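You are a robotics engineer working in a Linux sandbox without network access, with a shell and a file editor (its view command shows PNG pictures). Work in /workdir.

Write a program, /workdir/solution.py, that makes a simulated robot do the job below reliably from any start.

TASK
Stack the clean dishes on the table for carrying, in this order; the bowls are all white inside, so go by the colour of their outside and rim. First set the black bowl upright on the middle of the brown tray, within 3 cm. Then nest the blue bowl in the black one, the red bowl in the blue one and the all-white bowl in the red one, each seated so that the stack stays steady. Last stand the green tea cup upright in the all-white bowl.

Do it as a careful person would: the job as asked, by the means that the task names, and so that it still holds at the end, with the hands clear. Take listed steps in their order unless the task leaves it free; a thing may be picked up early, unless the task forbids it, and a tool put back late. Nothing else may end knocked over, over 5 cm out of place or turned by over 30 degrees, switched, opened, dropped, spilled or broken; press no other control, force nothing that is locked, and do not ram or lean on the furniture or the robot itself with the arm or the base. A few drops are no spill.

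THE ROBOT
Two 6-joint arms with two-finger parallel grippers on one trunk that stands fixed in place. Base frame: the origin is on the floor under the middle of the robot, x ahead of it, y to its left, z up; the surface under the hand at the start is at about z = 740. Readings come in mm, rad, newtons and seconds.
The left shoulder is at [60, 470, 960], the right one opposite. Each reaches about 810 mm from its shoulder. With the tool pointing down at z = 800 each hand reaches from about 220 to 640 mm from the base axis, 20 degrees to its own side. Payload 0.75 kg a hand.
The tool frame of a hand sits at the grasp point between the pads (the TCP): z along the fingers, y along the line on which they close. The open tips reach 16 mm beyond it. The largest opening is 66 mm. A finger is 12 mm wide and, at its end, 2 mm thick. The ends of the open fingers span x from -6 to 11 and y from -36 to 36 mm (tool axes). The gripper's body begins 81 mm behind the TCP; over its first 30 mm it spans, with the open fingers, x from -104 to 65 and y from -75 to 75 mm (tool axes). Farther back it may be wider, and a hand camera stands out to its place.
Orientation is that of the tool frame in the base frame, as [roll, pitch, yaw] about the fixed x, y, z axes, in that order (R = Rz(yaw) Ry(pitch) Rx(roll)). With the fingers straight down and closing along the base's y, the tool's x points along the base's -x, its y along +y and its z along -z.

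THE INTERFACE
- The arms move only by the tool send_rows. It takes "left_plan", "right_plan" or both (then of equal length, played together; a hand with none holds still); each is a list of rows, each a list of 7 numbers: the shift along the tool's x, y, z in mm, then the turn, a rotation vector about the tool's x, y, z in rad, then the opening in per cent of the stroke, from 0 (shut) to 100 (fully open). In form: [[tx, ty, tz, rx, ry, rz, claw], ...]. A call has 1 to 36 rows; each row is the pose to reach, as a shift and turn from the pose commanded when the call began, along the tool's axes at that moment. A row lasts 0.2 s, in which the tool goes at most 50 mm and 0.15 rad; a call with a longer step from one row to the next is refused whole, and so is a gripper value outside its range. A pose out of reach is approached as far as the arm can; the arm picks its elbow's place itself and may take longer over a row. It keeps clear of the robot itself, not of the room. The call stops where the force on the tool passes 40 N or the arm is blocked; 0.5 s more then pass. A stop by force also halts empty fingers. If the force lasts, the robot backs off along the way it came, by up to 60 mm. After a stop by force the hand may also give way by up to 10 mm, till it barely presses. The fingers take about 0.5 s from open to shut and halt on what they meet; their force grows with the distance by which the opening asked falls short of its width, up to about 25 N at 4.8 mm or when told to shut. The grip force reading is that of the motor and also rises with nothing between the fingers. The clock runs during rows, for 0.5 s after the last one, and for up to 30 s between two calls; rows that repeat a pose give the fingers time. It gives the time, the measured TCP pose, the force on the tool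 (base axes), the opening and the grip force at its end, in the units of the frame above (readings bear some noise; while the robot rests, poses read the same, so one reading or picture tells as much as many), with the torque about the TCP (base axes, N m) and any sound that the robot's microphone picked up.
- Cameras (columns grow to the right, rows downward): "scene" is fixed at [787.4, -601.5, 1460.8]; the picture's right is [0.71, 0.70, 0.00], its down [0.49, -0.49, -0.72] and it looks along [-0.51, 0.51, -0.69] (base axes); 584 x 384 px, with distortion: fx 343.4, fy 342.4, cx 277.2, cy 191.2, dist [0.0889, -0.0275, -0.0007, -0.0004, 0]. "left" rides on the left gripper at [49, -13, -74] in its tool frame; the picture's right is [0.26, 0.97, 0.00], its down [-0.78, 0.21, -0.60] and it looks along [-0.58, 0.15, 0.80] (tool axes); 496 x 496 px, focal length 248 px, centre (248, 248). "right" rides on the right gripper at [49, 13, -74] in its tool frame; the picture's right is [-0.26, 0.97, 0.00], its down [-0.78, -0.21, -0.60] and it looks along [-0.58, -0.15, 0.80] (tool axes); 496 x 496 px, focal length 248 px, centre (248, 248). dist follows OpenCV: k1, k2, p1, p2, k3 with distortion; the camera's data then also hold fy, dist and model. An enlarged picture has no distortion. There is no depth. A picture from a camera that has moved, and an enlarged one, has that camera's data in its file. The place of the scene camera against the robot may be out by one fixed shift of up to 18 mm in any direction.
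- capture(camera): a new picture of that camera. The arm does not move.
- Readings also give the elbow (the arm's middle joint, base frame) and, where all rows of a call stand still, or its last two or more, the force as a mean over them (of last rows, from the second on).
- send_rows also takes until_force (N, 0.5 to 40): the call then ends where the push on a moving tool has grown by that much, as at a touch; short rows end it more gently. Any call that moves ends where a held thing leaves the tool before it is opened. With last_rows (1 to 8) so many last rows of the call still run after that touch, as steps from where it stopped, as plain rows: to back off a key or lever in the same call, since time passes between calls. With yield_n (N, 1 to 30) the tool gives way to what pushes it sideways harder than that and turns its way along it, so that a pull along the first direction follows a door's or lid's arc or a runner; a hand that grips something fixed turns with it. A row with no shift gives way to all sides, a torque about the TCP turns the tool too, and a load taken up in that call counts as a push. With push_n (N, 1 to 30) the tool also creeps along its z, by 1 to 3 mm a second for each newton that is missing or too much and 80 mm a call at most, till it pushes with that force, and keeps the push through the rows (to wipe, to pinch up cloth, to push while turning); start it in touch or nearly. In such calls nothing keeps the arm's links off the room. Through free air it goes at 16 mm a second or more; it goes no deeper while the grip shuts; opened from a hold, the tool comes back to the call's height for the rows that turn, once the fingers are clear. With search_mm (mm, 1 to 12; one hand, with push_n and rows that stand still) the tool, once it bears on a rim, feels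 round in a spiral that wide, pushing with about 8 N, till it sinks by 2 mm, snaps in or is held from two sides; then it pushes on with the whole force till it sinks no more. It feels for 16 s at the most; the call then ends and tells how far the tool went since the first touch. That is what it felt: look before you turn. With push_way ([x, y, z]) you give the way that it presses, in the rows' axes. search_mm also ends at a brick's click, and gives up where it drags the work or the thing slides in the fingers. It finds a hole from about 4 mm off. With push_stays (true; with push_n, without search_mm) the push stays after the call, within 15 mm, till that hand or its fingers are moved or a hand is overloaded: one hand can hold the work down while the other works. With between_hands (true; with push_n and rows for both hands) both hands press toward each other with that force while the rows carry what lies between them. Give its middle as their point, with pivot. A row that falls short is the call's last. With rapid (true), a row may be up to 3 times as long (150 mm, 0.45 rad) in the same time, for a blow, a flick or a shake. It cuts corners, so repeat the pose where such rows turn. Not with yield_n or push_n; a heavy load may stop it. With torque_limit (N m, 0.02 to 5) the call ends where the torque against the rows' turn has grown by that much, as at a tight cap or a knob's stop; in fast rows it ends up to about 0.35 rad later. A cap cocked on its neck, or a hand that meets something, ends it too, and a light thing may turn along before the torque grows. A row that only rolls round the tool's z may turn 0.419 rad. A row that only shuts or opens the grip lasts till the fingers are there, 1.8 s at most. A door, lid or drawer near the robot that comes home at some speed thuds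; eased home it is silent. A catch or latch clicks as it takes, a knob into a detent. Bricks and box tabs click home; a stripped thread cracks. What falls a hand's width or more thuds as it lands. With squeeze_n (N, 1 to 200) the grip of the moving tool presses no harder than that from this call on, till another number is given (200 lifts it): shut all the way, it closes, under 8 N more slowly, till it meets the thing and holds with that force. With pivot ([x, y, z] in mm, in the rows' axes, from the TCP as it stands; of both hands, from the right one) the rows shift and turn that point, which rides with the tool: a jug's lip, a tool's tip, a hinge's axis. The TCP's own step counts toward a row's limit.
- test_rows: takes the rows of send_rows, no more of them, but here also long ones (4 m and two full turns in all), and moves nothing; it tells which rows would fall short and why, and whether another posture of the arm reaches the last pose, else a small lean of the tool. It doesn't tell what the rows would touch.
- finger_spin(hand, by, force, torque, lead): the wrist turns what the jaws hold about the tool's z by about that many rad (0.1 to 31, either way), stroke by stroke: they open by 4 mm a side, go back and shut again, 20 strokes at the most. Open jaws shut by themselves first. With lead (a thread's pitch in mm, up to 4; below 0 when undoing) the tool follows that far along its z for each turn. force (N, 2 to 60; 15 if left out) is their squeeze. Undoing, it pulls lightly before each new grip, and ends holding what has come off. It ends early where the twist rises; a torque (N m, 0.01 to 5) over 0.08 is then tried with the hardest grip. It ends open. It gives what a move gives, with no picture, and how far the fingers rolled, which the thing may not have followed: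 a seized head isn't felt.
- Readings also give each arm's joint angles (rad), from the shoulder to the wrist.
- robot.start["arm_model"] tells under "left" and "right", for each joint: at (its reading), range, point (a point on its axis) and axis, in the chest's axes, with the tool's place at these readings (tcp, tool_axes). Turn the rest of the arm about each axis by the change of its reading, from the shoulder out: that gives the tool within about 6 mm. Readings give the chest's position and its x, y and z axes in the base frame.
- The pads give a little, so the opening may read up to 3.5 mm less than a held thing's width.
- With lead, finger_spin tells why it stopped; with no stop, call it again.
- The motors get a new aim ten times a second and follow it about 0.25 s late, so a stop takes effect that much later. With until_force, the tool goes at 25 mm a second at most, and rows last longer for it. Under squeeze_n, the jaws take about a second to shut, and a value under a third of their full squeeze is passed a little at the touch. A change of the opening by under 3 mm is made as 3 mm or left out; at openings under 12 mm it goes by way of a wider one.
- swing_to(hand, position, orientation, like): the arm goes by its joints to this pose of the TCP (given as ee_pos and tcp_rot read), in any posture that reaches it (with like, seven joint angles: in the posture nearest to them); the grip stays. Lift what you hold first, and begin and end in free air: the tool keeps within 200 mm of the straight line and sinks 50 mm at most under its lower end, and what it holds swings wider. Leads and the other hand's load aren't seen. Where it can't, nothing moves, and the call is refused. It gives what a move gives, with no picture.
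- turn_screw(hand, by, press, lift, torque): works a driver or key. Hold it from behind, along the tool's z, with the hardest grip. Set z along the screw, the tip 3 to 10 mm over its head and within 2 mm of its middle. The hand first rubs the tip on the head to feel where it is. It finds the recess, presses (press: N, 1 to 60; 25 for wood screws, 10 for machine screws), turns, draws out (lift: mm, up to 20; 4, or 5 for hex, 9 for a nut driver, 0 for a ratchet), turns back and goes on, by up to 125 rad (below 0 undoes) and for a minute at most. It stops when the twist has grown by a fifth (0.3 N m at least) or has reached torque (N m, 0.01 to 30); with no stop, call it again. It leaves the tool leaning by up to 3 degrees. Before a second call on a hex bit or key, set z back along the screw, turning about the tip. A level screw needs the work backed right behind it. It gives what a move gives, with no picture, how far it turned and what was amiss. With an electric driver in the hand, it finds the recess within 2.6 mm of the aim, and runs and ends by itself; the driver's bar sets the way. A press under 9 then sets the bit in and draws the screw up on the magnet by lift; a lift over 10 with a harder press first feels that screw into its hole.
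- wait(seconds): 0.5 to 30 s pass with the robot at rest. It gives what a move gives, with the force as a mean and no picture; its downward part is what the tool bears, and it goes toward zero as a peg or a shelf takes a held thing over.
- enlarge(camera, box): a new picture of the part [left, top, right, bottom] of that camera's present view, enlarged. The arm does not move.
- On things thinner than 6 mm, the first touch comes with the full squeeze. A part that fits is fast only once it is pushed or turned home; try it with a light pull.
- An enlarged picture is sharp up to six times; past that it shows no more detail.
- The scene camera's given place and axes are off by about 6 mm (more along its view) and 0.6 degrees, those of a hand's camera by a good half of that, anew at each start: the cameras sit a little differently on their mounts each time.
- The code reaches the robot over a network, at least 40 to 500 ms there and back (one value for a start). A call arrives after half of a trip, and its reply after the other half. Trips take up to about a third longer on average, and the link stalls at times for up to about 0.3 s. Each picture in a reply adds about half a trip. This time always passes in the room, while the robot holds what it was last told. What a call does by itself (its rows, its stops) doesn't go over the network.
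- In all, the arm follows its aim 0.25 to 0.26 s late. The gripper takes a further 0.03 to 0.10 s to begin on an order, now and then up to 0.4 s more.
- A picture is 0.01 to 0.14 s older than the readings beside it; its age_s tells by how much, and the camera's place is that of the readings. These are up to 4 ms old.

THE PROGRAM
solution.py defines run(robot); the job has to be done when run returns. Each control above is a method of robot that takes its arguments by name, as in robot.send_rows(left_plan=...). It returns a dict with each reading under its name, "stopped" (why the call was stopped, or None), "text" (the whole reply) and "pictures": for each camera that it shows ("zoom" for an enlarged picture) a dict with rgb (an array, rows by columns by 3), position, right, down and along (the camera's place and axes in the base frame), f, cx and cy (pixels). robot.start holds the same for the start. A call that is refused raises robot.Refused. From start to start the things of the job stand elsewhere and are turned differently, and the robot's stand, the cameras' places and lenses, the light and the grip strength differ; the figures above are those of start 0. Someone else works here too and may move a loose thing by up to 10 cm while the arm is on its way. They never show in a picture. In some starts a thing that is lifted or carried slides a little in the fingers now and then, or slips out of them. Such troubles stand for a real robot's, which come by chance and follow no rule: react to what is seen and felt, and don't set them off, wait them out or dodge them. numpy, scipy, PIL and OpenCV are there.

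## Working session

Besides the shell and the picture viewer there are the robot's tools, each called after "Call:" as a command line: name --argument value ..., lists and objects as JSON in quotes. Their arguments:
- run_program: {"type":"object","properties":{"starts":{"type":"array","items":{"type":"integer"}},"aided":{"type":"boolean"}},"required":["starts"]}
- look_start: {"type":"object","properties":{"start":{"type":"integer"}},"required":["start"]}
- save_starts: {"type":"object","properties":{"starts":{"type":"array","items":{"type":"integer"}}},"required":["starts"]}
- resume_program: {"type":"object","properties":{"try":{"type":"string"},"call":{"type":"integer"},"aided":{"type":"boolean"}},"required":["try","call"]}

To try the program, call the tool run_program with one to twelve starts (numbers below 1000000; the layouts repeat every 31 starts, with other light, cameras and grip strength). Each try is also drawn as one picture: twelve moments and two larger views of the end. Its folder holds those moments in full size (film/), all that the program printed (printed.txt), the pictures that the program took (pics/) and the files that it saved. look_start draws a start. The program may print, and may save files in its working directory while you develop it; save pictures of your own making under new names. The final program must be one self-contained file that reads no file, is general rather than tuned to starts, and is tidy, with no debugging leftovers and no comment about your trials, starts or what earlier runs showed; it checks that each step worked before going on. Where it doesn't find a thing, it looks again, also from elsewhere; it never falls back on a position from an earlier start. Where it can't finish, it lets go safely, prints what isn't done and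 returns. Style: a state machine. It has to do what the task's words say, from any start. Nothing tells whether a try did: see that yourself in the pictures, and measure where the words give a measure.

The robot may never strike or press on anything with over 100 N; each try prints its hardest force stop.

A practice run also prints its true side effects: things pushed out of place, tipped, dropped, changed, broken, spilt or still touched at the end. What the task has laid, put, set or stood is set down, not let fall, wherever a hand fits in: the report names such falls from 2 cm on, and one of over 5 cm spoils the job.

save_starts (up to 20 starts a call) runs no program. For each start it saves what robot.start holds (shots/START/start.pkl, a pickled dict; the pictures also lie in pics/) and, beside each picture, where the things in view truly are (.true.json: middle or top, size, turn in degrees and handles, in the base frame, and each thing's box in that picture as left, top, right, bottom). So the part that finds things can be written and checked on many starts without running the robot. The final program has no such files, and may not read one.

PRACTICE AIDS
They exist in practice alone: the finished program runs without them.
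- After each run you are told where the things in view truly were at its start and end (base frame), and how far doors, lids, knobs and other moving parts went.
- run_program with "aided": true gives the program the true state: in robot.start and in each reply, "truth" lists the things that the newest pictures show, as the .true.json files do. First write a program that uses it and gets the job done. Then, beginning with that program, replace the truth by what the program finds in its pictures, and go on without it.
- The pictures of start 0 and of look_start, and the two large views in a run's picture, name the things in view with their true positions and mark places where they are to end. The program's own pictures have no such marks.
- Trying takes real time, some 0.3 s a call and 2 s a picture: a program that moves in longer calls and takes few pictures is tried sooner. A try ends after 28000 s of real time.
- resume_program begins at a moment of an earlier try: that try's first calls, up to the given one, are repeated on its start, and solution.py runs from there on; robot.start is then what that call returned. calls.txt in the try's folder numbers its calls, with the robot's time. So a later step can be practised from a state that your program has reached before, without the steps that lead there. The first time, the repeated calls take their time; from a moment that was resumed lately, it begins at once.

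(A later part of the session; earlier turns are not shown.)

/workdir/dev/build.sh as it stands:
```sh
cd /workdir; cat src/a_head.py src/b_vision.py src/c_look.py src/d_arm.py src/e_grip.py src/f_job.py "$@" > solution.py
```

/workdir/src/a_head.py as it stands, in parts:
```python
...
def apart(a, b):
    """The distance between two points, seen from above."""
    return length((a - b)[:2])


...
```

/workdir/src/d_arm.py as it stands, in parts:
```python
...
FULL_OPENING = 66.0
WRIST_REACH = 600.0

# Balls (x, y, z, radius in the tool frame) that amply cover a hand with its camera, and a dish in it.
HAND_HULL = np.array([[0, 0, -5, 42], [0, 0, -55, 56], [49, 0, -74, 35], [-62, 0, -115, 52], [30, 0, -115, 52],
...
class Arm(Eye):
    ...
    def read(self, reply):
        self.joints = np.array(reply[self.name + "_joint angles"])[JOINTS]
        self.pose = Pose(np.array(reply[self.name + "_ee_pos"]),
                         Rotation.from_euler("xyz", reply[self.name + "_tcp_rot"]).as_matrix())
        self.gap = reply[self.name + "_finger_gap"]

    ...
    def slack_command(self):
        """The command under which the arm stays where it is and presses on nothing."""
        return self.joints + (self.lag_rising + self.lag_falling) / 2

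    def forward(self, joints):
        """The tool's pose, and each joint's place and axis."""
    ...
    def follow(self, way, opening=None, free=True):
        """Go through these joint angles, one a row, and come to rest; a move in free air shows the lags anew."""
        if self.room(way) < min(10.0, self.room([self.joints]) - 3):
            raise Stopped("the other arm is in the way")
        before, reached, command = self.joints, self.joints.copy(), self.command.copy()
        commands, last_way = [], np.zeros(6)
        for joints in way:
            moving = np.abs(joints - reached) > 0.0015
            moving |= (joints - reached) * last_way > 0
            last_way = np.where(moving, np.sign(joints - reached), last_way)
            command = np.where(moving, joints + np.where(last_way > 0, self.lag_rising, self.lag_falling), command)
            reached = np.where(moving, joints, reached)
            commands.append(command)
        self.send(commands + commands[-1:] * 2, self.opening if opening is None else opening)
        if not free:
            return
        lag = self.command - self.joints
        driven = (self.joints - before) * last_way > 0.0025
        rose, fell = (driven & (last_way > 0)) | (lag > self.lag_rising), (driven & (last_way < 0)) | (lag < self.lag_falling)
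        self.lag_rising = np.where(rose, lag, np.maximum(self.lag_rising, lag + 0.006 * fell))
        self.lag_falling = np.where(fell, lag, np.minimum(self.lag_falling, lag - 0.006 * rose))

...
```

```bash
cd /workdir && cat src/e_grip.py
```

```text
# ---------------------------------------------------------------- gripping

TIP = np.array([4.5, 0.0, 16.0])      # between the fingertips, in the tool frame
NESTED_BITE = 8.5                     # on a bowl that sits in another
CLASP_BITE = 49.0                     # from the lying cup's rim to where the fingers fit round it
PITCHES = sorted(np.arange(-5, 6) * 0.15, key=abs)
STANDOFF = 130.0                      # how far back from a grip the hand first looks
CARRY_ROOM = 35.0                     # between a carried dish and what it passes
AWKWARD = 8.0                         # the cost from which on a plan is better avoided
ARM_ROOM = 30.0                       # between the two arms
FREE_HEIGHT = 915.0                   # of an empty hand, above all that stands on the table
PARK = np.array([110.0, 210.0, 1010.0])
DECK_FRONT, DECK_TOP = 175.0, 835.0   # the deck on which the arms stand

# Balls (x, y, z, radius in the tool frame) that cover the half-open fingers and the gripper.
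HAND_BALLS = np.array(
    [[4.5, s * y, z, r] for s in (-1, 1) for y, z, r in ((17, 13, 6), (19, -4, 10), (23, -28, 15), (28, -55, 21))]
    + [[x, y, -96, 15] for x in (-25, 25) for y in (-62, -30, 0, 30, 62)]
    + [[x, y, -96, 15] for x in (-91, -60, 52) for y in (-22, 22)] + [[49, 0, -74, 22], [0, 0, -165, 50]], float)


@dataclass(frozen=True)
class Grip:
    """A pinch of a rim: where round the dish, which way the hand faces, its pitch about the closing line, how deep."""
    azimuth: float
    facing: int
    pitch: float
    bite: float

    def pose(self, dish, rim, back=0.0):
        """The tool's pose on that rim, or so far back from it along the fingers."""
        out = heading(self.azimuth)
        down = -out * np.sin(dish.lean) - UP * np.cos(dish.lean)
        closing = self.facing * (UP * np.sin(dish.lean) - out * np.cos(dish.lean))
        rot = turn(closing * self.pitch) @ np.c_[np.cross(closing, down), closing, down]
        half = (self.bite - 4 * abs(np.sin(self.pitch))) / 2
        tip = out * 0.975 * (dish.inner + dish.outer) / 2 + half * (down + rot[:, 2] / np.cos(self.pitch))
        return Pose(rim.centre, turn_onto(UP, rim.normal)) @ Pose(tip - rot @ (TIP + back * UP), rot)


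class Clasp(Grip):
    """A grip across the lying cup where it is narrow enough; its azimuth is counted from the cup's top."""

    def pose(self, dish, rim, back=0.0):
        side = turn(self.azimuth * rim.normal) @ unit(np.cross(UP, rim.normal))
        down, closing = np.cross(side, rim.normal), self.facing * side
        rot = turn(closing * self.pitch) @ np.c_[np.cross(closing, down), closing, down]
        return Pose(rim.centre - self.bite * rim.normal - rot @ (TIP + (back - 9) * UP), rot)


def fingers_down(point, ahead):
    """The pose at this point with the fingers straight down and the camera looking ahead."""
    return Pose(point, np.c_[-ahead, np.cross(UP, ahead), -UP])


def park_posture(arm):
    """Over the robot's own deck, out of the cameras' way."""
    point = PARK * [1, arm.mirror, 1]
    return arm.posture(fingers_down(point, heading(azimuth_of(point - arm.shoulder))))


def circling_postures(arm, point, sides):
    """Postures in which this hand's camera sees a point, from those of so many sides that it can reach."""
    azimuths = azimuth_of(arm.shoulder - point) + (np.arange(sides) - (sides - 1) / 2) * 2 * np.pi / sides
    postures = []
    for out in map(heading, azimuths):
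        ways = (arm.posture(fingers_down(at_height(point + distance * out, FREE_HEIGHT + 30), -out)) for distance in (170, 110))
        postures += [joints for joints in ways if joints is not None][:1]
    return postures


def watch_postures(arm, point):
    """Postures, the best first, in which this hand's camera sees a point ahead of its open fingers."""
    between_fingers = turn_onto(unit(np.array([-0.24, 0.11 * arm.mirror, 0.96])), UP)
    postures = []
    for elevation, swerve in ((0.72, 0.0), (0.9, 0.0), (0.72, 0.45), (1.1, 0.0), (0.9, -0.35)):
        back = heading(azimuth_of(arm.shoulder - point) - arm.mirror * swerve)
        sight = -back * np.cos(elevation) - UP * np.sin(elevation)
        across = unit(np.cross(UP, sight))
        rot = np.c_[np.cross(across, sight), across, sight] @ between_fingers
        ways = (arm.posture(Pose(point - distance * sight - rot @ (HAND_CAMERA * [1, arm.mirror, 1]), rot))
                for distance in (360, 320, 285))
        postures += [joints for joints in ways if joints is not None][:1]
    return postures


def lift_height(rim):
    """How far a dish is first raised; one that lies tilted needs more to come free."""
    return 22 + 50 * np.sin(rim.tilt) * (rim.tilt > LEVEL)


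def clearance(pose, obstacles):
    """The least room between the hand at this pose and the obstacles, the table or the robot's deck."""
    balls = HAND_BALLS[:, :3] @ pose.rot.T + pose.pos
    sides = [(balls[:, 0] - DECK_FRONT, balls[:, 2] - DECK_TOP), (0 * balls[:, 0], balls[:, 2] - TABLE_Z - 6)]
    sides += [(np.linalg.norm((balls - o.top)[:, :2], axis=1) - o.radius, balls[:, 2] - o.top[2]) for o in obstacles]
    beside, above = np.moveaxis(np.array(sides), 1, 0)
    room = np.where((beside > 0) & (above > 0), np.hypot(beside, above), np.maximum(beside, above))
    return float(np.min(room - HAND_BALLS[:, 3]))


def crowding(grip, dish, rim, obstacles):
    """How cramped the hand is on its way to that grip; infinite where it doesn't fit."""
    others = [o for o in obstacles if apart(o.top, rim.centre) > 40]
    room = min(clearance(grip.pose(dish, rim, back), others) for back in (0, 30, 60, STANDOFF))
    return max(0.0, 32 - room) / 8 if room > 6 else np.inf


def rim_cost(grip, dish, rim, obstacles):
    """Crowding, and the risk of things that no camera has shown: they can only stand beyond the dish."""
    unseen = max(0.0, np.cos(grip.azimuth)) * np.clip((rim.centre[0] - 380) / 100, 0, 2)
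    return unseen + crowding(grip, dish, rim, obstacles)


def strain(arm, poses):
    """How awkward it is for the arm to pass these poses; infinite where it can't."""
    postures = []
    for pose in poses:
        joints = arm.posture(pose)
        if joints is None or (postures and np.abs(joints - postures[-1]).max() > 1.5):
            return np.inf
        postures.append(joints)
    _, shoulder, elbow, forearm, wrist, roll = np.transpose(postures)
    excess = [6 * (1.0 - elbow), 3 * (elbow - 2.3), 3 * (0.7 - wrist), 8 * (shoulder - 0.95),
              2 * (np.abs(roll) - 2.4), np.abs(forearm) - 0.7]
    return float(np.maximum(excess, 0).sum(0).mean())


def leave_cost(arm, grip, dish, target, obstacles):
    cost = 0.8 * abs(grip.azimuth - azimuth_of(arm.shoulder - target.centre)) + rim_cost(grip, dish, target, obstacles)
    if cost == np.inf:
        return cost
    return cost + 1.5 * strain(arm, [grip.pose(dish, target.shifted(height * UP)) for height in (0, 70)])


def easiest_leave(arm, grip, dish, target, obstacles):
    """That grip, turned round the dish so that it is left at target most easily, and the cost of this."""
    azimuths = azimuth_of(arm.shoulder - target.centre) + np.radians(np.arange(-75, 76, 25))
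    grips = (replace(grip, azimuth=azimuth) for azimuth in azimuths)
    return min(((grip, leave_cost(arm, grip, dish, target, obstacles)) for grip in grips), key=lambda pair: pair[1])


def take_cost(arm, grip, dish, source, obstacles, tried):
    repeats = sum(g.facing == grip.facing and abs(wrapped(g.azimuth - grip.azimuth)) < 0.3 for g in tried)
    low_side = heading(grip.azimuth) @ source.normal + np.sin(source.tilt)
    cost = (0.15 * abs(grip.azimuth - azimuth_of(arm.shoulder - source.centre)) + 0.7 * repeats + 3 * low_side
            + rim_cost(grip, dish, source, obstacles))
    if cost == np.inf:
        return cost
    pose = grip.pose(dish, source)
    return cost + strain(arm, [grip.pose(dish, source, STANDOFF), pose, pose.shifted(lift_height(source) * UP)])


def easiest_take(arm, grip, dish, source, obstacles, tried):
    """That grip, turned round the dish so that it is taken most easily; grips that were tried count as harder."""
    azimuths = azimuth_of(arm.shoulder - source.centre) + np.radians(np.arange(-150, 181, 30))
    grips = (replace(grip, azimuth=azimuth) for azimuth in azimuths)
    return min(((grip, take_cost(arm, grip, dish, source, obstacles, tried)) for grip in grips), key=lambda pair: pair[1])


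@dataclass
class Plan:
    arm: Arm
    take: Grip
    leave: Grip
    cost: float

    @property
    def clasps(self):
        return isinstance(self.take, Clasp)

    def has_room(self, dish, source, target):
        """Whether the way leads past the other arm, when that is parked."""
        return self.arm.room(self.way(dish, source, target), park_posture(self.arm.other), loaded=True) > ARM_ROOM

    def way(self, dish, source, target):
        """Postures that the arm passes from here on, roughly."""
        poses = [] if self.arm.holds else [self.take.pose(dish, source, back) for back in (STANDOFF, 0)]
        poses += [self.leave.pose(dish, target.shifted(height * UP)) for height in (100, 0)]
        stops = [self.arm.joints] + [self.arm.posture_near(pose) for pose in poses]
        return np.vstack([np.linspace(a, b, 7) for a, b in zip(stops, stops[1:])])


def best_plan(arms, dish, source, target, obstacles, tried=()):
    """The easiest way for an arm to take the dish at source and leave it at target; else None."""
    nested = not dish.is_cup and any(apart(o.top, source.centre) < 40 for o in obstacles)
    best = None
    for pitch, arm, side in product(PITCHES, arms, (1, -1)):
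        if best is not None and best.cost < 4 * abs(pitch):
            break
        grip = Grip(0.0, side * arm.mirror, pitch, NESTED_BITE if nested else dish.bite)
        leave, leaving = easiest_leave(arm, grip, dish, target, obstacles)
        if leaving == np.inf:
            continue
        take, taking = easiest_take(arm, grip, dish, source, obstacles, tried)
        plan = Plan(arm, take, leave, taking + leaving + 4 * abs(pitch))
        if plan.cost < (np.inf if best is None else best.cost - 0.05) and plan.has_room(dish, source, target):
            best = plan
    return best


def easiest_clasp(arm, grip, rim, obstacles):
    """That clasp, rolled round the lying cup so that the hand gets there most easily, and the cost of this."""
    def cost(grip):
        poses = [grip.pose(CUP, rim, STANDOFF), grip.pose(CUP, rim), grip.pose(CUP, rim.shifted(70 * UP))]
        return 3 * abs(grip.azimuth) + crowding(grip, CUP, rim, obstacles) + strain(arm, poses)

    grips = (replace(grip, azimuth=azimuth) for azimuth in (0.0, 0.2, -0.2, 0.4, -0.4))
    return min(((grip, cost(grip)) for grip in grips), key=lambda pair: pair[1])


def turning_plan(arms, source, spots, seat, obstacles):
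    """A plan to clasp the lying cup and lay it where its rim is easily taken, and that place; else None."""
    grips = [(arm, *easiest_clasp(arm, Clasp(0.0, facing, pitch, CLASP_BITE), source, obstacles))
             for pitch, arm, facing in product(PITCHES, arms, (1, -1))]
    grips = sorted((grip for grip in grips if grip[2] < np.inf), key=lambda grip: grip[2] + 2 * abs(grip[1].pitch))[:8]
    for swerve, spot in product((1.05, -1.05), spots):
        taker = min(arms, key=lambda arm: apart(arm.shoulder, spot.centre))
        azimuth = azimuth_of(taker.shoulder - spot.centre) - taker.mirror * swerve
        target = cup_on_side(at_height(spot.centre, TABLE_Z + CUP.outer), azimuth)
        for arm, take, taking in grips:
            leave, leaving = easiest_clasp(arm, take, target, obstacles)
            plan = Plan(arm, take, leave, taking + leaving)
            if leaving < 6 and plan.has_room(CUP, source, target):
                onward = best_plan([taker], CUP, target, seat, obstacles)
                if onward is not None and onward.cost < AWKWARD - 1:
                    return plan, target
                break
    return None


def carry_height(dish, point, obstacles):
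    """The height of the rim at which a dish safely passes over this point."""
    tops = [o.top[2] - max(0.0, apart(o.top, point) - o.radius - dish.outer - CARRY_ROOM) for o in obstacles]
    return max(tops + [TABLE_Z + TRAY_HEIGHT - 8]) + CARRY_ROOM + dish.height


def carry_path(arm, dish, held, upright, joints, obstacles):
    """Poses that take a held dish, no higher than need be, to where it is in that posture.

    A dish that is upright is kept so; one that was taken lying turns upright on the way.
    """
    start, end = arm.forward(arm.joints)[0], arm.forward(joints)[0]
    swing = (joints[0] - arm.joints[0]) * arm.axes[0]
    lying = held.through(arm.pose).tilt > 2 * LEVEL
    rows = max(length(end.pos - start.pos) / 22, np.abs(joints - arm.joints).max() / 0.08)
    poses, height = [arm.pose], 0.0
    for share in np.r_[0, eased(rows)]:
        pose = arm.forward(arm.joints + share * (joints - arm.joints))[0] @ start.inverse() @ arm.pose
        rim = held.through(pose)
        height = max(height, carry_height(dish, rim.centre, obstacles))
        if lying:
            level = Rim(at_height(rim.centre, height + 40 * np.sin(rim.tilt)), rim.normal)
        else:
            level = Rim(at_height(rim.centre, height), turn((share - 1) * swing) @ upright)
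        steps = (32, 0.1) if share else (12, 0.05)
        poses += path_between(poses[-1], arm.drawn_in(rim.onto(level) @ pose), *steps)
    return poses[1:]


def free_spots(dish, near, tray, homes, obstacles):
    """Rims for this dish, the nearest first, at free places on the table: amid those where dishes have stood."""
    places = list(homes) + [place for a, b in combinations(homes, 2) for place in np.linspace(a, b, 5)[1:-1]]
    spots = []
    for place in sorted(places, key=lambda place: apart(place, near)):
        beside = np.abs((place - tray.centre) @ turn(tray.yaw * UP))[:2] - TRAY_HALF
        room = min([length(np.maximum(beside, 0)) + 15] + [apart(o.top, place) - o.radius for o in obstacles])
        if room > dish.outer + 28:
            spots.append(Rim(at_height(place, TABLE_Z + dish.height), UP))
    return spots
```

```bash
cd /workdir && cat src/f_job.py
```

```text
# ---------------------------------------------------------------- the job

MOST_SETBACKS = 20
OFF_MIDDLE = 21.0      # a stack that stands farther from the tray's middle is built anew
SEARCH_SPOTS = [np.array([x, y, 800.0]) for x in (540, 330) for y in (110, -110, 330, -330)]


class Job:
    """The state machine.  Each state is a method that gives the next state, or None at the end."""

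    def __init__(self, robot):
        self.robot = robot
        self.scene = SceneCamera(robot)
        self.arms = []
        self.arms += [Arm(robot, name, self.arms) for name in ("left", "right")]
        self.tray = None
        self.cans = []
        self.homes = {}          # where each dish was first seen on the table
        self.loose = {}          # rims of the dishes that aren't stacked, as last seen or lost
        self.stack = []          # rims of the stacked dishes, from the bottom up
        self.dish = ORDER[0]     # the dish that is being dealt with
        self.tried = []          # grips that were chosen for the present dish
        self.setbacks = 0
        self.failure = None      # why the job was given up
        self.plan = None
        self.source = None       # the dish's rim as the working hand saw it before lifting it
        self.held = None         # that rim in the working hand's tool frame
        self.target = None       # where the working hand is to bring that rim
        self.watcher = None      # the camera that watches the setting down, if any
        self.goal = None         # the target as that camera sees it
        self.vantage = 0         # which of its postures a watching hand tries first

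    def run(self):
        state = self.survey
        while state is not None:
            try:
                state = state()
            except (Stopped, self.robot.Refused) as trouble:
                state = self.setback(f"a move was stopped ({trouble})", self.recover)

    # ------------------------------------------------------------ what the states share

    @property
    def due(self):
        """The dish whose turn it is."""
        return ORDER[len(self.stack)]

    @property
    def top(self):
        """The dish on top of the stack."""
        return ORDER[len(self.stack) - 1]

    @property
    def arm(self):
        return self.plan.arm

    @property
    def nesting(self):
        return self.watcher in self.arms

    def setback(self, reason, then, weight=1):
        """The state to go on with after something went wrong; too many setbacks lead step by step to the end."""
        self.setbacks += weight
        if self.setbacks <= MOST_SETBACKS:
            return then
        if self.failure is None:
            self.failure, self.setbacks = reason, MOST_SETBACKS + 1
        return (self.lay_aside, self.let_go, self.report)[min(self.setbacks - MOST_SETBACKS - 1, 2)]

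    def doubt(self, reason):
        """A setback over the stack, after which a watching hand finds it anew from elsewhere."""
        if self.nesting:
            self.goal, self.vantage = None, self.vantage + 1
        return self.setback(reason, self.recover, 2)

    def obstacles(self):
        standing = [(dish, rim) for dish, rim in self.loose.items() if dish != self.dish] + list(zip(ORDER, self.stack))
        return self.cans + [Obstacle(rim.centre + dish.outer * np.sin(rim.tilt) * UP, dish.outer) for dish, rim in standing]

    def seat(self):
        """Where the present dish's rim belongs."""
        if self.stack:
            return self.stack[-1].shifted(self.dish.seat * UP)
        return Rim(at_height(self.tray.centre, TABLE_Z + TRAY_FLOOR + self.dish.height), UP)

    def spots_near(self, point):
        return free_spots(self.dish, point, self.tray, list(self.homes.values()), self.obstacles())

    def in_hand(self):
        """The held dish's rim, as the working hand has it."""
        return self.held.through(self.arm.pose)

    def push(self, rim):
        """Count the present dish as stacked."""
        self.loose.pop(self.dish, None)
        self.stack.append(rim)

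    def pop(self):
        """Count the stack's top dish as loose again."""
        top = self.top
        self.loose[top] = self.stack.pop()

    def take_up_next(self):
        """Turn to the dish that is due, or first to one that has come to lie in its way."""
        in_way = [dish for dish in reversed(ORDER[len(self.stack) + 1:])
                  if self.tray and dish in self.loose and apart(self.loose[dish].centre, self.seat().centre) < 80 + dish.outer]
        dish = next(iter(in_way), self.due)
        if dish != self.dish:
            self.dish, self.tried, self.vantage = dish, [], 0

    def shift_stack(self, point):
        self.stack = [Rim(at_height(point, rim.centre[2]), UP) for rim in self.stack]

    def park(self, *arms):
        """Park these arms, first the one that has the most room for it."""
        for arm in sorted(arms, key=lambda arm: -arm.room(np.linspace(arm.joints, park_posture(arm), 8)[1:])):
            arm.swing(park_posture(arm), FULL_OPENING)

    def draw_back(self):
        """Take the empty hand back along its fingers, and up."""
        arm = self.arm
        arm.move(arm.drawn_in(arm.pose @ Pose(-30 * UP, np.eye(3))), step=6)
        arm.move(arm.drawn_in(arm.pose.shifted(max(50, FREE_HEIGHT + 10 - arm.pose.pos[2]) * UP)), FULL_OPENING)

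    def renew_tray(self):
        """Look for the tray in the scene camera's last picture; gives how far it has moved."""
        known, found = self.tray, self.scene.find_tray()
        if found is None or (known is not None and apart(found.centre, known.centre) < 6):
            return np.zeros(3)
        self.tray = found
        return found.centre - (known or found).centre

    def stack_fault(self):
        """What the scene camera's last picture shows to be wrong with the stack, if anything."""
        known = self.stack[-1]
        rim = find_rim(self.scene.zoom(known.centre, 160), self.top, known, 110, 40)
        if rim is None:
            return None
        if rim.tilt > LEVEL or abs(rim.centre[2] - known.centre[2]) > 20:
            return f"the {self.top.name} isn't seated"
        self.shift_stack(rim.centre)
        return "the stack is off the tray's middle" if apart(rim.centre, self.tray.centre) > OFF_MIDDLE else None

    def viewpoints(self, doubtful):
        """Bring the cameras to one view after another; gives each camera and the point at which it looks.

        Once the caller has noted a doubtful sighting, the hands look at that.
        """
        likely = [at_height(self.loose[self.dish].centre, 800)] if self.dish in self.loose else []
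        if likely and self.stack and apart(likely[0], self.stack[-1].centre) < 200:
            likely.insert(0, self.seat().centre)
        for spot in likely + SEARCH_SPOTS:
            if not doubtful:
                yield self.scene, spot
        likely = [rim.centre for rim in doubtful[:1]] or likely
        for spot, sides in [(spot, 7) for spot in likely] + [(spot, 3) for spot in SEARCH_SPOTS]:
            for arm in sorted(self.arms, key=lambda arm: apart(arm.shoulder, spot))[:1 + (sides > 3)]:
                for joints in circling_postures(arm, spot, sides):
                    if arm.room(np.linspace(arm.joints, joints, 7)) > ARM_ROOM:
                        arm.swing(joints, FULL_OPENING)
                        yield arm, spot
                self.park(arm)

    def adopt(self, plan, target, watcher):
        self.plan, self.target, self.watcher = plan, target, watcher
        self.tried.append(plan.take)
        self.goal = None if self.nesting else target
        return self.watch if self.nesting else self.reach

    def find_stack(self, postures):
        """The stack's top rim, as the watching hand sees it from one of these postures; else None."""
        known = self.stack[-1]
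        for _ in postures:
            self.watcher.swing(postures[self.vantage % len(postures)], FULL_OPENING)
            for rough in chain(rims_near(self.watcher.look(), self.top, known, 140, 0.1, 0.5, 45), [known]):
                rim = find_rim(self.watcher.zoom(rough.centre, 100), self.top, rough, 40, 40, 0.1, 0.6)
                if rim is not None:
                    return rim
            self.vantage += 1
        return None

    def feel_dish(self):
        """Renew the dish's place in the hand from the hand's own camera."""
        if not self.arm.holds:
            raise Stopped("the dish has left the fingers")
        rim = follow_rim(self.arm.look(), self.dish, self.in_hand(), 20, 0.22)
        if rim is not None:
            self.held = rim.through(self.arm.pose.inverse())

    def sight(self, reach):
        """Renew the target from how the watching camera sees the held dish; tells whether it does."""
        if self.watcher is None:
            return False
        expected = self.in_hand().through(self.target.onto(self.goal))
        view = self.watcher.zoom(expected.centre, self.dish.outer + reach + 10)
        rim = follow_rim(view, self.dish, expected, reach, 0.4)
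        if rim is None:
            return False
        if self.watcher is self.scene:
            # From so far off, the size of a half-hidden rim tells its height less well than the arm does.
            rim = Rim(view.onto(rim.centre, expected.centre[2]), rim.normal)
        self.target = self.goal.through(rim.onto(self.in_hand()))
        return True

    # ------------------------------------------------------------ finding and choosing

    def survey(self):
        """Find the tray and the loose dishes with the scene camera, and see that the stack is in order."""
        self.park(*self.arms)
        self.scene.look()
        found = self.scene.level(self.scene.find_dishes(ORDER[len(self.stack):]))
        self.loose.update(found)
        self.homes = {dish: rim.centre for dish, rim in found.items()} | self.homes
        self.renew_tray()
        fault = self.stack and self.stack_fault()
        if fault:
            self.pop()
            return self.setback(fault, self.survey)
        if len(self.stack) == len(ORDER):
            return self.report
        self.take_up_next()
        if CUP in found or CUP not in self.loose:
            self.cans = green_cans(self.scene.whole, found.get(CUP))
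        return self.choose if self.tray and self.dish in found else self.search

    def search(self):
        """Look closely for a dish that may have fallen: round where it last was, then all over the table."""
        found, doubtful = None, []
        for eye, spot in self.viewpoints(doubtful):
            eye.look()
            self.tray = self.tray or eye.find_tray()
            if found is None:
                rims = lying_rims(eye.zoom(spot, 175), self.dish, spot, 140)
                borne_out = [rim for rim in rims if any(angle_between(rim.normal, d.normal) < 0.2 for d in doubtful)]
                found = rims[0] if len(rims) == 1 else next(iter(borne_out), None)
                doubtful += rims
            if found is not None and self.tray is not None:
                self.loose[self.dish] = found
                self.park(*self.arms)
                return self.choose
        return self.setback(f"the {self.dish.name if self.tray else 'tray'} isn't to be seen", self.survey, 11)

    def choose(self):
        """Choose the hand and its grips.  A dish that can't go straight to its seat goes to a free place first."""
        dish, source, seat, obstacles = self.dish, self.loose[self.dish], self.seat(), self.obstacles()
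        straight = dish == self.due and apart(seat.centre, self.tray.centre) <= OFF_MIDDLE
        above, aside, tilt = source.offset_from(seat)
        near_enough = 8 if self.stack else min(12 + 3 * len(self.tried), OFF_MIDDLE - 3)
        if straight and abs(above) < 12 and tilt < 0.07 and length(aside) < near_enough:
            self.push(Rim(source.centre, UP))
            return self.survey
        plan = best_plan(self.arms, dish, source, seat, obstacles, self.tried) if straight else None
        if dish.is_cup and source.on_edge and (plan is None or plan.cost > AWKWARD):
            turning = turning_plan(self.arms, source, self.spots_near(source.centre), seat, obstacles)
            if turning is not None:
                return self.adopt(*turning, None)
        if plan is not None:
            return self.adopt(plan, seat, plan.arm.other if self.stack else self.scene)
        for spot in self.spots_near(source.centre):
            if best_plan(self.arms, dish, spot, seat, obstacles) is not None:
                plan = best_plan(self.arms, dish, source, spot, obstacles, self.tried)
                if plan is not None:
                    return self.adopt(plan, spot, None)
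        return self.setback(f"no hand can carry the {dish.name}", self.survey, 7)

    def watch(self):
        """Let the other hand find the stack's top rim: before the dish is taken, unless something is in the way."""
        source, known = self.loose[self.dish], self.stack[-1]
        way = self.plan.way(self.dish, source, self.target)
        postures = [joints for joints in watch_postures(self.watcher, known.centre + 15 * UP)
                    if self.arm.room(way, joints, loaded=True) > ARM_ROOM]
        if not self.arm.holds and (not postures or apart(source.centre, known.centre) < 135):
            return self.reach
        rim = self.find_stack(postures)
        if rim is None:
            if self.arm.holds:
                return self.setback("the stack isn't to be seen", self.lay_aside, 3)
            self.pop()
            return self.setback("the stack isn't to be seen", self.survey, 3)
        if apart(rim.centre, known.centre) > 45:
            self.shift_stack(rim.centre)
        self.goal = rim.shifted(self.dish.seat * rim.normal)
        self.target = Rim(at_height(rim.centre, self.seat().centre[2]), UP)
        return self.carry if self.arm.holds else self.reach

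    # ------------------------------------------------------------ taking

    def reach(self):
        """Bring the hand before the dish and find the dish with the hand's camera."""
        expected = self.loose[self.dish]
        standoff = self.plan.take.pose(self.dish, expected, STANDOFF)
        short = max(FREE_HEIGHT - standoff.pos[2], 0)
        self.arm.swing(self.arm.posture_near(standoff.shifted(short * UP)), FULL_OPENING)
        if short > 30:
            self.arm.move(standoff)
        self.source = follow_rim(self.arm.look(), self.dish, expected, 45, 0.45)
        if self.source is None:
            return self.setback(f"the {self.dish.name} isn't where it was seen", self.recover)
        return self.clasp if self.plan.clasps else self.straddle

    def clasp(self):
        """Lower the wide open fingers round the lying cup, which rolls into the middle between them."""
        arm, grip = self.arm, self.plan.take
        for back in (50, 50, 24, 0, 0):
            arm.move(grip.pose(CUP, self.source, back), step=6, free=back > 30)
            self.source = follow_rim(arm.look(), CUP, self.source, 15, 0.3) or self.source
        return self.pinch

    def straddle(self):
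        """Bring the fingers to both sides of the rim, looking again after each move; back out if they tip the dish."""
        arm, dish, grip = self.arm, self.dish, self.plan.take
        back = 30
        for attempt in range(8):
            arm.move(grip.pose(dish, self.source, back), dish.opening)
            rim = follow_rim(arm.look(), dish, self.source, 15, 0.4 if back else 0.25)
            if rim is None:
                break
            if not back and angle_between(rim.normal, self.source.normal) > 0.07:
                back = 30
                continue
            self.source = rim if back else Rim(rim.centre, self.source.normal)
            along, across, deeper = (arm.pose.inverse() @ grip.pose(dish, rim)).pos
            miss = max(abs(along) / 4, abs(across) / 3, abs(deeper + 0.3) / dish.leeway)
            if not back and miss < 1 + attempt / 4:
                return self.pinch
            if abs(across) < 9:
                back = 0
        return self.setback(f"the fingers don't get round the {dish.name}'s rim", self.recover)

    def pinch(self):
        self.held = self.source.through(self.arm.pose.inverse())
        self.arm.set_fingers(0)
        if self.arm.gap > 56 if self.plan.clasps else 2.5 < self.arm.gap < (12 if self.dish.is_cup else 8):
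            return self.lift
        self.arm.set_fingers(FULL_OPENING if self.plan.clasps else self.dish.opening)
        return self.setback(f"the fingers missed the {self.dish.name}", self.recover)

    def lift(self):
        """Lift the dish a little and see that it comes along."""
        self.arm.move(self.arm.drawn_in(self.arm.pose.shifted(lift_height(self.source) * UP)), step=8)
        self.feel_dish()
        if self.watcher is self.scene:
            self.target = self.goal.shifted((self.source.centre - self.loose[self.dish].centre) * [1, 1, 0])
        return self.carry

    # ------------------------------------------------------------ bringing

    def carry(self):
        """Carry the dish to above its target."""
        arm, dish, obstacles = self.arm, self.dish, self.obstacles()
        over = at_height(self.target.centre, carry_height(dish, self.target.centre, obstacles))
        joints = arm.posture_near(self.plan.leave.pose(dish, Rim(over, self.target.normal if self.plan.clasps else UP)))
        if not self.plan.clasps:
            swing = azimuth_of(over - arm.shoulder) - azimuth_of(self.source.centre - arm.shoulder)
            upright = self.source.normal if self.source.tilt < LEVEL else UP
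            self.target = Rim(self.target.centre, turn(swing * UP) @ upright)
        arm.glide(carry_path(arm, dish, self.held, self.target.normal, joints, obstacles))
        self.feel_dish()
        return self.lay_down if self.plan.clasps else self.aim

    def lay_down(self):
        """Bring the clasped cup to just above the table."""
        self.arm.move(self.in_hand().onto(self.target.shifted(22 * UP)) @ self.arm.pose, step=8)
        return self.let_go

    def aim(self):
        """See that the tray or the stack still is where it was, and how the dish stands to it."""
        if self.watcher is self.scene:
            self.scene.look()
            moved = self.renew_tray()
            self.goal, self.target = self.goal.shifted(moved), self.target.shifted(moved)
            self.sight(70)
        elif self.nesting:
            if self.goal is None:
                return self.step_aside
            rim = self.goal.shifted(-self.dish.seat * self.goal.normal)
            if not still_there(self.watcher.zoom(rim.centre, 100), self.top, rim):
                return self.setback("the stack isn't where it was seen", self.step_aside)
            if not self.sight(60):
                return self.doubt(f"the {self.dish.name} isn't to be seen over the stack")
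        return self.lower

    def step_aside(self):
        """Take the dish out of the way, so that the other hand can see the stack."""
        self.arm.move(self.arm.pose.shifted([30, 125 * self.arm.mirror, 10]))
        return self.watch

    def lower(self):
        """Lower the dish to just above its target, in line with it."""
        for attempt in range(7):
            above, aside, tilt = self.in_hand().offset_from(self.target)
            leeway = 1 + max(attempt - 2, 0) / 3
            if above < 17 and length(aside) < 3.5 * leeway and tilt < 0.05 * leeway:
                return self.set_down
            height = above if length(aside) > 35 else 28 if length(aside) > 8 or above > 45 else 12
            self.arm.move(self.in_hand().onto(self.target.shifted(height * self.target.normal)) @ self.arm.pose, step=8)
            if not self.arm.holds:
                raise Stopped("the dish has left the fingers")
            self.sight(25)
        return self.doubt(f"the {self.dish.name} doesn't come in line")

    def set_down(self):
        """Let the dish sink till it rests, take the pressure off, and see where it stands."""
        above = self.in_hand().offset_from(self.target)[0]
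        beyond = 30 if not self.nesting else 6 if self.dish.is_cup else 0
        rests = self.arm.sink(max(above + beyond, 1))
        self.arm.relax()
        if self.nesting:
            self.sight(20)
            rests = self.in_hand().offset_from(self.target)[0] < 10
        elif rests:
            self.target = Rim(at_height(self.target.centre, self.in_hand().centre[2]), self.target.normal)
            if self.sight(25) and apart(self.in_hand().centre, self.target.centre) > 10:
                return self.setback(f"the {self.dish.name} is off the tray's middle", self.lower)
        return self.release if rests else self.doubt(f"the {self.dish.name} doesn't come to rest")

    def release(self):
        self.loose[self.dish] = self.in_hand()
        self.arm.set_fingers(min(self.arm.gap + 17, FULL_OPENING))
        self.draw_back()
        self.park(self.arm)
        if self.failure:
            return self.finish
        return self.check if self.nesting else self.survey

    def check(self):
        """See that the dish sits level and deep in the bowl below it; else it is to be taken again."""
        dish = self.dish
        rim = find_rim(self.watcher.zoom(self.goal.centre, 115), dish, self.goal, 50, 50)
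        if rim is not None:
            above, aside, tilt = rim.offset_from(self.goal)
            if -11 < above < (5 if dish.is_cup else 10) and length(aside) < 14 and tilt < 0.11:
                self.push(self.seat().shifted(above * UP))
                return self.survey
        return self.setback(f"the {dish.name} isn't seated", self.survey)

    # ------------------------------------------------------------ going wrong, and ending

    def recover(self):
        """Rise clear; then go on with the dish if it is still held, or else look for it anew."""
        if self.plan is None:
            return self.survey
        if self.arm.holds:
            self.arm.move(self.arm.drawn_in(self.arm.pose.shifted(30 * UP)), step=8)
            self.feel_dish()
            return self.carry
        if self.arm.opening == 0:
            self.loose[self.dish] = Rim(at_height(self.in_hand().centre, TABLE_Z + self.dish.height), UP)
        if self.arm.pose.pos[2] < FREE_HEIGHT + 25:
            self.draw_back()
        return self.survey

    def lay_aside(self):
        """Carry a held dish that can't be stacked now to a free place on the table."""
        if self.plan is None or not self.arm.holds:
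            return self.finish if self.failure else self.survey
        if self.watcher is None:
            return self.carry
        self.park(self.arm.other)
        for spot in self.spots_near(self.in_hand().centre):
            leave, cost = easiest_leave(self.arm, self.plan.leave, self.dish, spot, self.obstacles())
            if cost < np.inf:
                self.plan, self.target, self.watcher = replace(self.plan, leave=leave), spot, None
                return self.carry
        return self.let_go

    def let_go(self):
        """Set down on the spot what is still held."""
        if self.plan is None or not self.arm.holds:
            return self.finish if self.failure else self.survey
        self.watcher = None
        self.arm.sink(150)
        self.arm.relax()
        return self.release

    def finish(self):
        self.park(*self.arms)
        return self.report

    def report(self):
        missing = ORDER[len(self.stack):]
        if missing:
            print(f"Not done, as {self.failure}: " + ", ".join(dish.name for dish in missing) + " not stacked.")
        else:
            print("Done: the four bowls are nested on the tray and the cup stands in the top one.")
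        return None


def run(robot):
    Job(robot).run()
```

```bash
cd /workdir && cat dev/trace.py dev/mishap.py dev/res.py dev/h1.py dev/t41.py; ls dev runs
```

```text
np.set_printoptions(precision=1, suppress=True, linewidth=200)
def HOOK(job,log): pass
RESUME=None
def run(robot):
    import time, sys
    L=open('trace.txt','w'); FL=open('forces.txt','w'); last={'n':0,'t':0,'truth':None}
    def log(*a): print(*a,file=L,flush=True)
    def deg(a): return round(float(np.degrees(a)),1)
    def brief(t): return f"{np.array(t['centre']).astype(int)}t{t['tilt']}y{t['yaw']:.0f}"
    class Tap:
        start=robot.start if RESUME is None else __import__('pickle').load(open(f'/workdir/shots/{RESUME[0]}/start.pkl','rb')); Refused=robot.Refused
        def __getattr__(s,n):
            def f(**k):
                last['n']+=1; r=getattr(robot,n)(**k); last['t']=r.get('t',last['t'])
                if r.get('truth'): last['truth']=r['truth']
                if r.get('stopped'): log('   !! stopped',last['n'],r['stopped'],'|',r['text'][:0].replace('\n',' / '))
                for key in r:
                    if 'sound' in key and r[key]: log('   !! sound',r[key])
                if n=='send_rows': last['F']={h:np.array(r[h+'_force']) for h in('left','right')}
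                if n=='send_rows':
                    h=list(k)[0][:-5]; print(last['n'],h,*r[h+'_force'],*np.array(r[h+'_joint angles'])[JOINTS],r[h+'_finger_gap'],len(k[h+'_plan']),file=FL,flush=True)
                return r
            return f
    def true(p):
        if not last['truth']: return ''
        T=[t for t in last['truth'] if t['name'] in('rice bowl','tea cup') and apart(np.array(t['centre']),p)<80]
        return 'TRUE '+' '.join(brief(t) for t in sorted(T,key=lambda t:-t['centre'][2])[:2])
    g=globals()
    def traced(fr,view,dish,near,reach,*a,**k):
        r=fr(view,dish,near,reach,*a,**k); who=sys._getframe(2).f_code.co_name
        if who=='find_dishes' and r is None: return r
        x=''
        if r is not None and who in('straddle','clasp'): x='togo %s'%(job.arm.pose.inverse()@job.plan.take.pose(dish,r)).pos
        if r is not None and who=='feel_dish': h=r.through(job.arm.pose.inverse()); x='gap %.1f bite %.1f %s %s'%(job.arm.gap,float((h.centre-TIP)@h.normal),h.centre,h.normal*57.3)
        if r is not None and who in('sight','check'): a_,s_,t_=r.offset_from(job.goal); x='above %.1f aside %s tilt %.1f F %s'%(a_,s_[:2],deg(t_),last['F'][job.arm.name])
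        log('   #%d %s %s'%(last['n'],who,dish.colour),'NONE' if r is None else '%s d%s n%.1f s%.2f'%(r.centre.round(),(r.centre-near.centre).round(),deg(angle_between(r.normal,UP)),r.seen),x,true((r or near).centre))
        return r
    for nm in('find_rim','follow_rim'): g[nm]=lambda *a,_f=g[nm],**k:traced(_f,*a,**k)
    lr=g['lying_rims']
    def lying(view,dish,point,reach):
        t0=time.time(); R=lr(view,dish,point,reach); log('   #%d lying %s at %s'%(last['n'],dish.colour,point.round()),['%s n%s s%.2f'%(r.centre.round(),(r.normal*100).round(),r.seen) for r in R],'%.1fs'%(time.time()-t0),true(R[0].centre if R else point)); return R
    g['lying_rims']=lying
    LG=open('lags.txt','w'); fo=Arm.follow
    def follow(a,way,opening=None,free=True):
        b=a.joints.copy(); fo(a,way,opening,free)
        print(last['n'],a.mirror,int(free),int(a.holds),*np.round(np.r_[b,way[-1],a.joints,a.command,way[-1]-way[max(len(way)-5,0)]],4),file=LG,flush=True)
    Arm.follow=follow
    job=Job(Tap())
    if RESUME:
        s_,n_,shift,top=RESUME; last['n']=n_
        for a in job.arms: a.read(robot.start); a.command=a.slack_command()
        T=__import__('json').load(open(f'/workdir/shots/{s_}/pics/000_scene.true.json'))['things']; T=[t for t in T if 'tray' not in t['name']]
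        job.homes={d:np.array(t['centre']) for d,t in zip(ORDER,T)}; job.scene.shift=shift*UP; job.loose[CUP]=Rim(job.homes[CUP],UP)
        job.stack=[Rim(np.array(top)-k*17*UP,UP) for k in (3,2,1,0)]
    HOOK(job,log); log('offsets',[a.camera_offset for a in job.arms])
    sb=job.setback
    def setback(reason,then,weight=1): log('   SETBACK',reason); print('setback @%d %s: %s'%(last['n'],job.dish.colour,reason[:150])); return sb(reason,then,weight)
    job.setback=setback
    def wrap(name):
        f=getattr(job,name)
        def w():
            log('%s #%d t%.0f'%(name.upper(),last['n'],last['t'])); r=f()
            if name=='choose' and job.plan: p=job.plan; log('   ',job.dish.colour,p.arm.name,'az %.0f/%.0f f%d p%.2f c%.1f'%(deg(p.take.azimuth),deg(p.leave.azimuth),p.take.facing,p.take.pitch,p.cost),'tray',job.tray.centre,'cans',[c.top for c in job.cans],'shift',job.scene.shift)
            if name in('set_down','pinch'): log('   F',last['F'][job.arm.name],'gap',job.arm.gap,'z',job.arm.pose.pos[2])
            return r
        setattr(job,name,w)
    for name in 'clasp lay_down step_aside survey search choose watch reach straddle pinch lift carry aim lower set_down release check recover lay_aside let_go finish report'.split(): wrap(name)
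    job.run()
    if last['truth']: log('END',[t['name'][-4:]+brief(t) for t in last['truth']])

MODES={'green':'side'}
def HOOK(job,log):
    rng=np.random.default_rng(); done=set(); carry=job.carry; aim=job.aim
    def side():
        arm,dish=job.arm,job.dish; own=job.in_hand()
        tilt=1.15 if dish.is_cup else 0.92
        c=own.centre+unit((np.array([480,job.tray.centre[1],0])-own.centre)*[1,1,0])*15
        for k in range(90):
            n=turn(tilt*heading(rng.uniform(0,7)))@UP
            low=Rim(at_height(c,TABLE_Z+(70 if dish.is_cup else 66)),n); P=[own.onto(r)@arm.pose for r in (Rim(low.centre+50*UP,unit(n+UP)),low.shifted(40*UP),low)]
            if strain(arm,[arm.pose]+P)<8 and clearance(P[-1],job.obstacles())>3: break
            if k>60: tilt*=.99
        else: log('   no mishap possible'); return False
        log('   MISHAP side',n)
        arm.move(arm.pose.shifted(45*UP))
        for p in P: arm.move(p)
        arm.set_fingers(42); job.draw_back(); arm.set_fingers(0); return True
    def c2():
        if MODES.get(job.dish.colour)=='side' and job.dish not in done:
            done.add(job.dish)
            if side(): raise Stopped('practice mishap')
        return carry()
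    def a2():
        if MODES.get(job.dish.colour)=='drop' and job.dish not in done:
            done.add(job.dish); d=heading(rng.uniform(0,7))*rng.uniform(25,95); log('   MISHAP drop',d)
            job.arm.move(job.arm.pose.shifted(d)); job.arm.set_fingers(42); job.arm.set_fingers(0); raise Stopped('practice mishap')
        return aim()
    job.carry=c2; job.aim=a2
RESUME=(133,208,-7.2,[304.,-89,853])

def HOOK(job,log):
    def lift():
        a=job.arm; p=a.pose
        for h in range(0,80,10):
            a.move(p.shifted(h*UP+UP),step=8); r=job.robot.capture(camera=a.name); w=job.robot.wait(seconds=.5)
            log(h,a.pose.pos,a.gap,w[a.name+'_grip_force'],[(t['centre'],t['tilt'],t['yaw']) for t in r['truth'] if 'cup' in t['name']])
        return None
    job.lift=lift
from lib import *
class R: pass
r=R(); r.start=pickle.load(open('/workdir/shots/0/start.pkl','rb')); arms=[]; arms+=[Arm(r,h,arms) for h in('left','right')]
rows=[]
for k,f in enumerate(sorted(glob.glob('/workdir/runs/0[12]*/lags.txt'))):
    if 'start131' in f: continue
    for l in open(f):
        w=np.array([float(x) for x in l.split()])
        if len(w)==34 and w[2]:
            a=arms[0 if w[1]>0 else 1]; b,want,got,cmd,last=w[4:].reshape(5,6); pose,pl,ax=a.forward(got)
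            lev=lambda p:np.einsum('ij,ij->i',np.cross(p-pl,-UP),ax)/100
            hand=pose.pos-90*pose.rot[:,2]
            rows.append(np.r_[2*k+(w[1]>0),w[3],b,want,got,cmd,last,lev(pl[2]),lev(pl[4]),lev(hand),lev(pose.pos),length(a.forward(want)[0].pos-pose.pos),length(a.wrist(pose)),(a.forward(want)[0].pos-pose.pos)[2]])
D=np.array(rows); np.save('lagrows.npy',D); G=D[:,0].astype(int); H=D[:,1]; b,want,got,cmd,last,Le,Lw,Lh,Lt=(D[:,2+6*i:8+6*i] for i in range(9)); E=D[:,-3]; W=D[:,-2]
print(len(D))
for lo,hi in((0,400),(400,480),(480,540),(540,620)):
    m=(W>lo)&(W<=hi); print(lo,hi,m.sum(),'miss p50/90/99',np.percentile(E[m],[50,90,99]),'z',np.percentile(D[m,-1],[1,10,50,90,99]))
lag=(cmd-got)*1e3
for j in range(6):
    s=np.sign(last[:,j]); m=(np.abs(last[:,j])>.004)&((got-b)[:,j]*s>.004)
    for sg in(1,-1):
        mm=m&(s==sg); gs=np.unique(G[mm]); X0=(G[mm,None]==gs).astype(float); y=lag[mm,j]
        F=np.c_[Le[mm,j]*(j<2),Lh[mm,j],H[mm]*Lt[mm,j]] if j in(1,2,3,4) else np.c_[Lh[mm,1],Lh[mm,4],H[mm]]
        r0=y-X0@np.linalg.lstsq(X0,y,rcond=None)[0]; X=np.c_[F,X0]; c=np.linalg.lstsq(X,y,rcond=None)[0]
        print(j,sg,mm.sum(),'mean %.1f sd within %.1f -> %.1f'%(y.mean(),r0.std(),(y-X@c).std()),'coef',c[:3],'const %.1f+-%.1f'%(c[3:].mean(),c[3:].std()),'lever',np.percentile(F[:,1],[5,95]))
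dev:
body.pkl
build.sh
colours.pkl
cs0.pkl
cs1.pkl
exp1.py
fing.py
fric.py
geo.py
h1.py
kin.py
lagrows.npy
lib.py
m.png
m0.png
m1.png
m2.png
mishap.py
mont.py
old_side.py
prof.py
reg.py
reg_A.npy
reg_B.npy
reg_old.npy
res.py
samples.pkl
src_v1
src_v2
t1.py
t10.py
t11.py
t12.py
t13.py
t14.py
t15.py
t16.py
t17.py
t18.py
t19.py
t2.py
t20.py
t21.py
t22.py
t23.py
t24.py
t25.py
t26.py
t27.py
t28.py
t29.py
t3.py
t30.py
t31.py
t32.py
t33.py
t34.py
t35.py
t36.py
t37.py
t38.py
t39.py
t4.py
t40.py
t41.py
t5.py
t6.py
t7.py
t8.py
t9.py
trace.py
trays.pkl
ts.npy

runs:
002_start7
003_start7
004_start3
004_start7
005_start0
005_start1
005_start12
005_start13
005_start14
005_start15
005_start17
005_start2
005_start4
005_start5
005_start6
005_start8
006_start7
007_start7
008_start7
009_start7
010_start7
011_start0
011_start14
011_start3
011_start8
012_start0
012_start1
012_start19
012_start8
013_start10
013_start11
013_start12
013_start2
013_start4
013_start5
013_start6
013_start9
014_start33
014_start35
014_start38
014_start44
018_start35
018_start39
018_start72
018_start74
019_start108
019_start16
019_start18
019_start46
019_start63
019_start70
019_start81
019_start97
020_start124
020_start125
020_start126
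020_start127
020_start128
020_start129
020_start130
020_start131
020_start132
020_start133
020_start16
020_start97
022_start133
023_start133
```

```bash
cd /workdir/dev && cp -r ../src src_v3 && python t41.py
```

```text
1499
0 400 621 miss p50/90/99 [ 3.13  7.77 13.6 ] z [-13.06  -6.93  -0.74   2.13   5.71]
400 480 298 miss p50/90/99 [ 3.09  7.62 12.48] z [-7.57 -3.6   0.41  5.73 12.14]
480 540 403 miss p50/90/99 [ 2.67  8.45 18.51] z [-6.79 -2.62  0.58  6.75 17.97]
540 620 177 miss p50/90/99 [ 5.11 17.35 25.77] z [-10.05  -2.24   2.26  15.94  22.03]
0 1 540 mean 1.8 sd within 3.7 -> 3.6 coef [ 1.13 -4.45  0.3 ] const -2.1+-2.3 lever [-0.14  0.37]
0 -1 472 mean -1.7 sd within 2.9 -> 2.8 coef [-0.23  1.37 -1.84] const -0.1+-2.0 lever [-0.22  0.59]
1 1 703 mean 10.4 sd within 5.7 -> 4.8 coef [ 4.66 -6.33 -0.21] const 32.4+-4.5 lever [2.77 5.88]
1 -1 691 mean -22.8 sd within 10.4 -> 5.9 coef [ 0.18 -8.22 -0.86] const 11.3+-5.7 lever [2.62 5.69]
2 1 671 mean 0.9 sd within 8.5 -> 7.5 coef [ 0.    6.05 -2.65] const -12.8+-4.8 lever [1.88 3.42]
2 -1 665 mean -16.6 sd within 12.3 -> 12.1 coef [-0.   -2.45 -1.66] const -6.9+-7.3 lever [2.01 3.57]
3 1 539 mean 1.8 sd within 5.3 -> 4.6 coef [  0.   -12.55  -6.52] const 1.7+-3.3 lever [-0.32  0.21]
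3 -1 525 mean -4.0 sd within 5.2 -> 4.4 coef [  0.   -16.62  -4.9 ] const -2.6+-2.1 lever [-0.29  0.27]
4 1 666 mean -8.7 sd within 7.7 -> 7.7 coef [0.   2.34 3.42] const -9.3+-4.9 lever [-0.17  0.37]
4 -1 728 mean -15.5 sd within 6.9 -> 6.8 coef [ 0.   -7.17  1.07] const -14.6+-4.4 lever [-0.2   0.59]
5 1 572 mean 5.6 sd within 6.8 -> 6.5 coef [ 1.8  -2.14 -1.18] const -0.9+-2.6 lever [-0.22  0.37]
5 -1 625 mean -0.3 sd within 6.2 -> 6.1 coef [ 1.12 -1.06 -0.12] const -4.7+-3.3 lever [-0.18  0.59]
```

```bash
cd /workdir && python - <<'E'
import re
p='src/d_arm.py'; s=open(p).read()
s=s.replace('''        return self.joints + (self.lag_rising + self.lag_falling) / 2
''','''        return self.joints + self.sag(self.joints) + (self.lag_rising + self.lag_falling) / 2

    def sag(self, joints):
        """What the commands need beside the lags in that posture: the shoulder gives more, the farther the hand is out."""
        pose = self.forward(joints)[0]
        return SHOULDER_GIVE * (410 - apart(pose.pos - 90 * pose.rot[:, 2], self.shoulder))
''')
s=s.replace('''WRIST_REACH = 600.0
''','''WRIST_REACH = 600.0
SHOULDER_GIVE = np.array([0, 7e-5, 0, 0, 0, 0])      # rad for each mm of lever
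''')
s=s.replace("before, reached, command = self.joints, self.joints.copy(), self.command.copy()","before, reached, command = self.joints, self.joints, self.command - self.sag(self.joints)")
s=s.replace("            commands.append(command)\n","            commands.append(command + self.sag(joints))\n")
s=s.replace("        lag = self.command - self.joints\n","        lag = self.command - self.sag(self.joints) - self.joints\n")
open(p,'w').write(s)
E
sh dev/build.sh dev/trace.py dev/res.py; python -c "import solution"; tail -5 runs/020_start133/trace.txt; sed -n 200,210p runs/020_start133/calls.txt
```

```text
    green right az -205/-123 f-1 p-0.30 c1.4 tray [299.1 -87.5 760. ] cans [array([704.,  88., 862.])] shift [ 0.   0.  -7.2]
LAY_ASIDE #308 t499
FINISH #308 t499
REPORT #308 t499
END ['bowl[325 -87 775]t0y131', 'tray[321 -87 750]t0y-92', 'bowl[325 -87 795]t0y-74', 'bowl[325 -87 808]t0y70', 'bowl[325 -87 822]t0y-110', ' cup[489 -87 771]t87y-108']
200 264.0 s capture
201 266.0 s send_rows
202 267.6 s send_rows
203 267.7 s capture
204 270.3 s send_rows
205 272.5 s send_rows
206 274.5 s send_rows
207 277.5 s send_rows
208 282.3 s send_rows
209 282.4 s capture
210 283.3 s enlarge
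```

Call:
resume_program --try "020_start133" --call 208 --aided true

```text
start 133: the program ran to its end; ended at 427 s after 105 calls; force stops 0; side effects: none; picture: runs/024_start133/film.png
truly, at the start (base frame, mm): rice bowl middle [397.0, 177.0, 771.0], turned -170.0 degrees; guest room tray middle [321.0, -87.0, 750.0], turned -92.0 degrees; rice bowl middle [341.0, -338.0, 771.0], turned 162.0 degrees; rice bowl middle [590.0, 165.0, 771.0], turned 111.0 degrees; rice bowl middle [641.0, -285.0, 771.0], turned -151.0 degrees; tea cup middle [594.0, -118.0, 778.0], turned -143.0 degrees; drink can middle [720.0, 100.0, 801.0], turned -60.0 degrees
truly, at the end (base frame, mm): rice bowl middle [329.0, -88.0, 775.0], turned 131.0 degrees; guest room tray middle [321.0, -87.0, 750.0], turned -92.0 degrees; rice bowl middle [329.0, -88.0, 795.0], turned -75.0 degrees; rice bowl middle [329.0, -88.0, 808.0], turned 69.0 degrees; rice bowl middle [329.0, -88.0, 822.0], turned -111.0 degrees; tea cup middle [331.0, -88.0, 840.0], turned 50.0 degrees
Done: the four bowls are nested on the tray and the cup stands in the top one.
```

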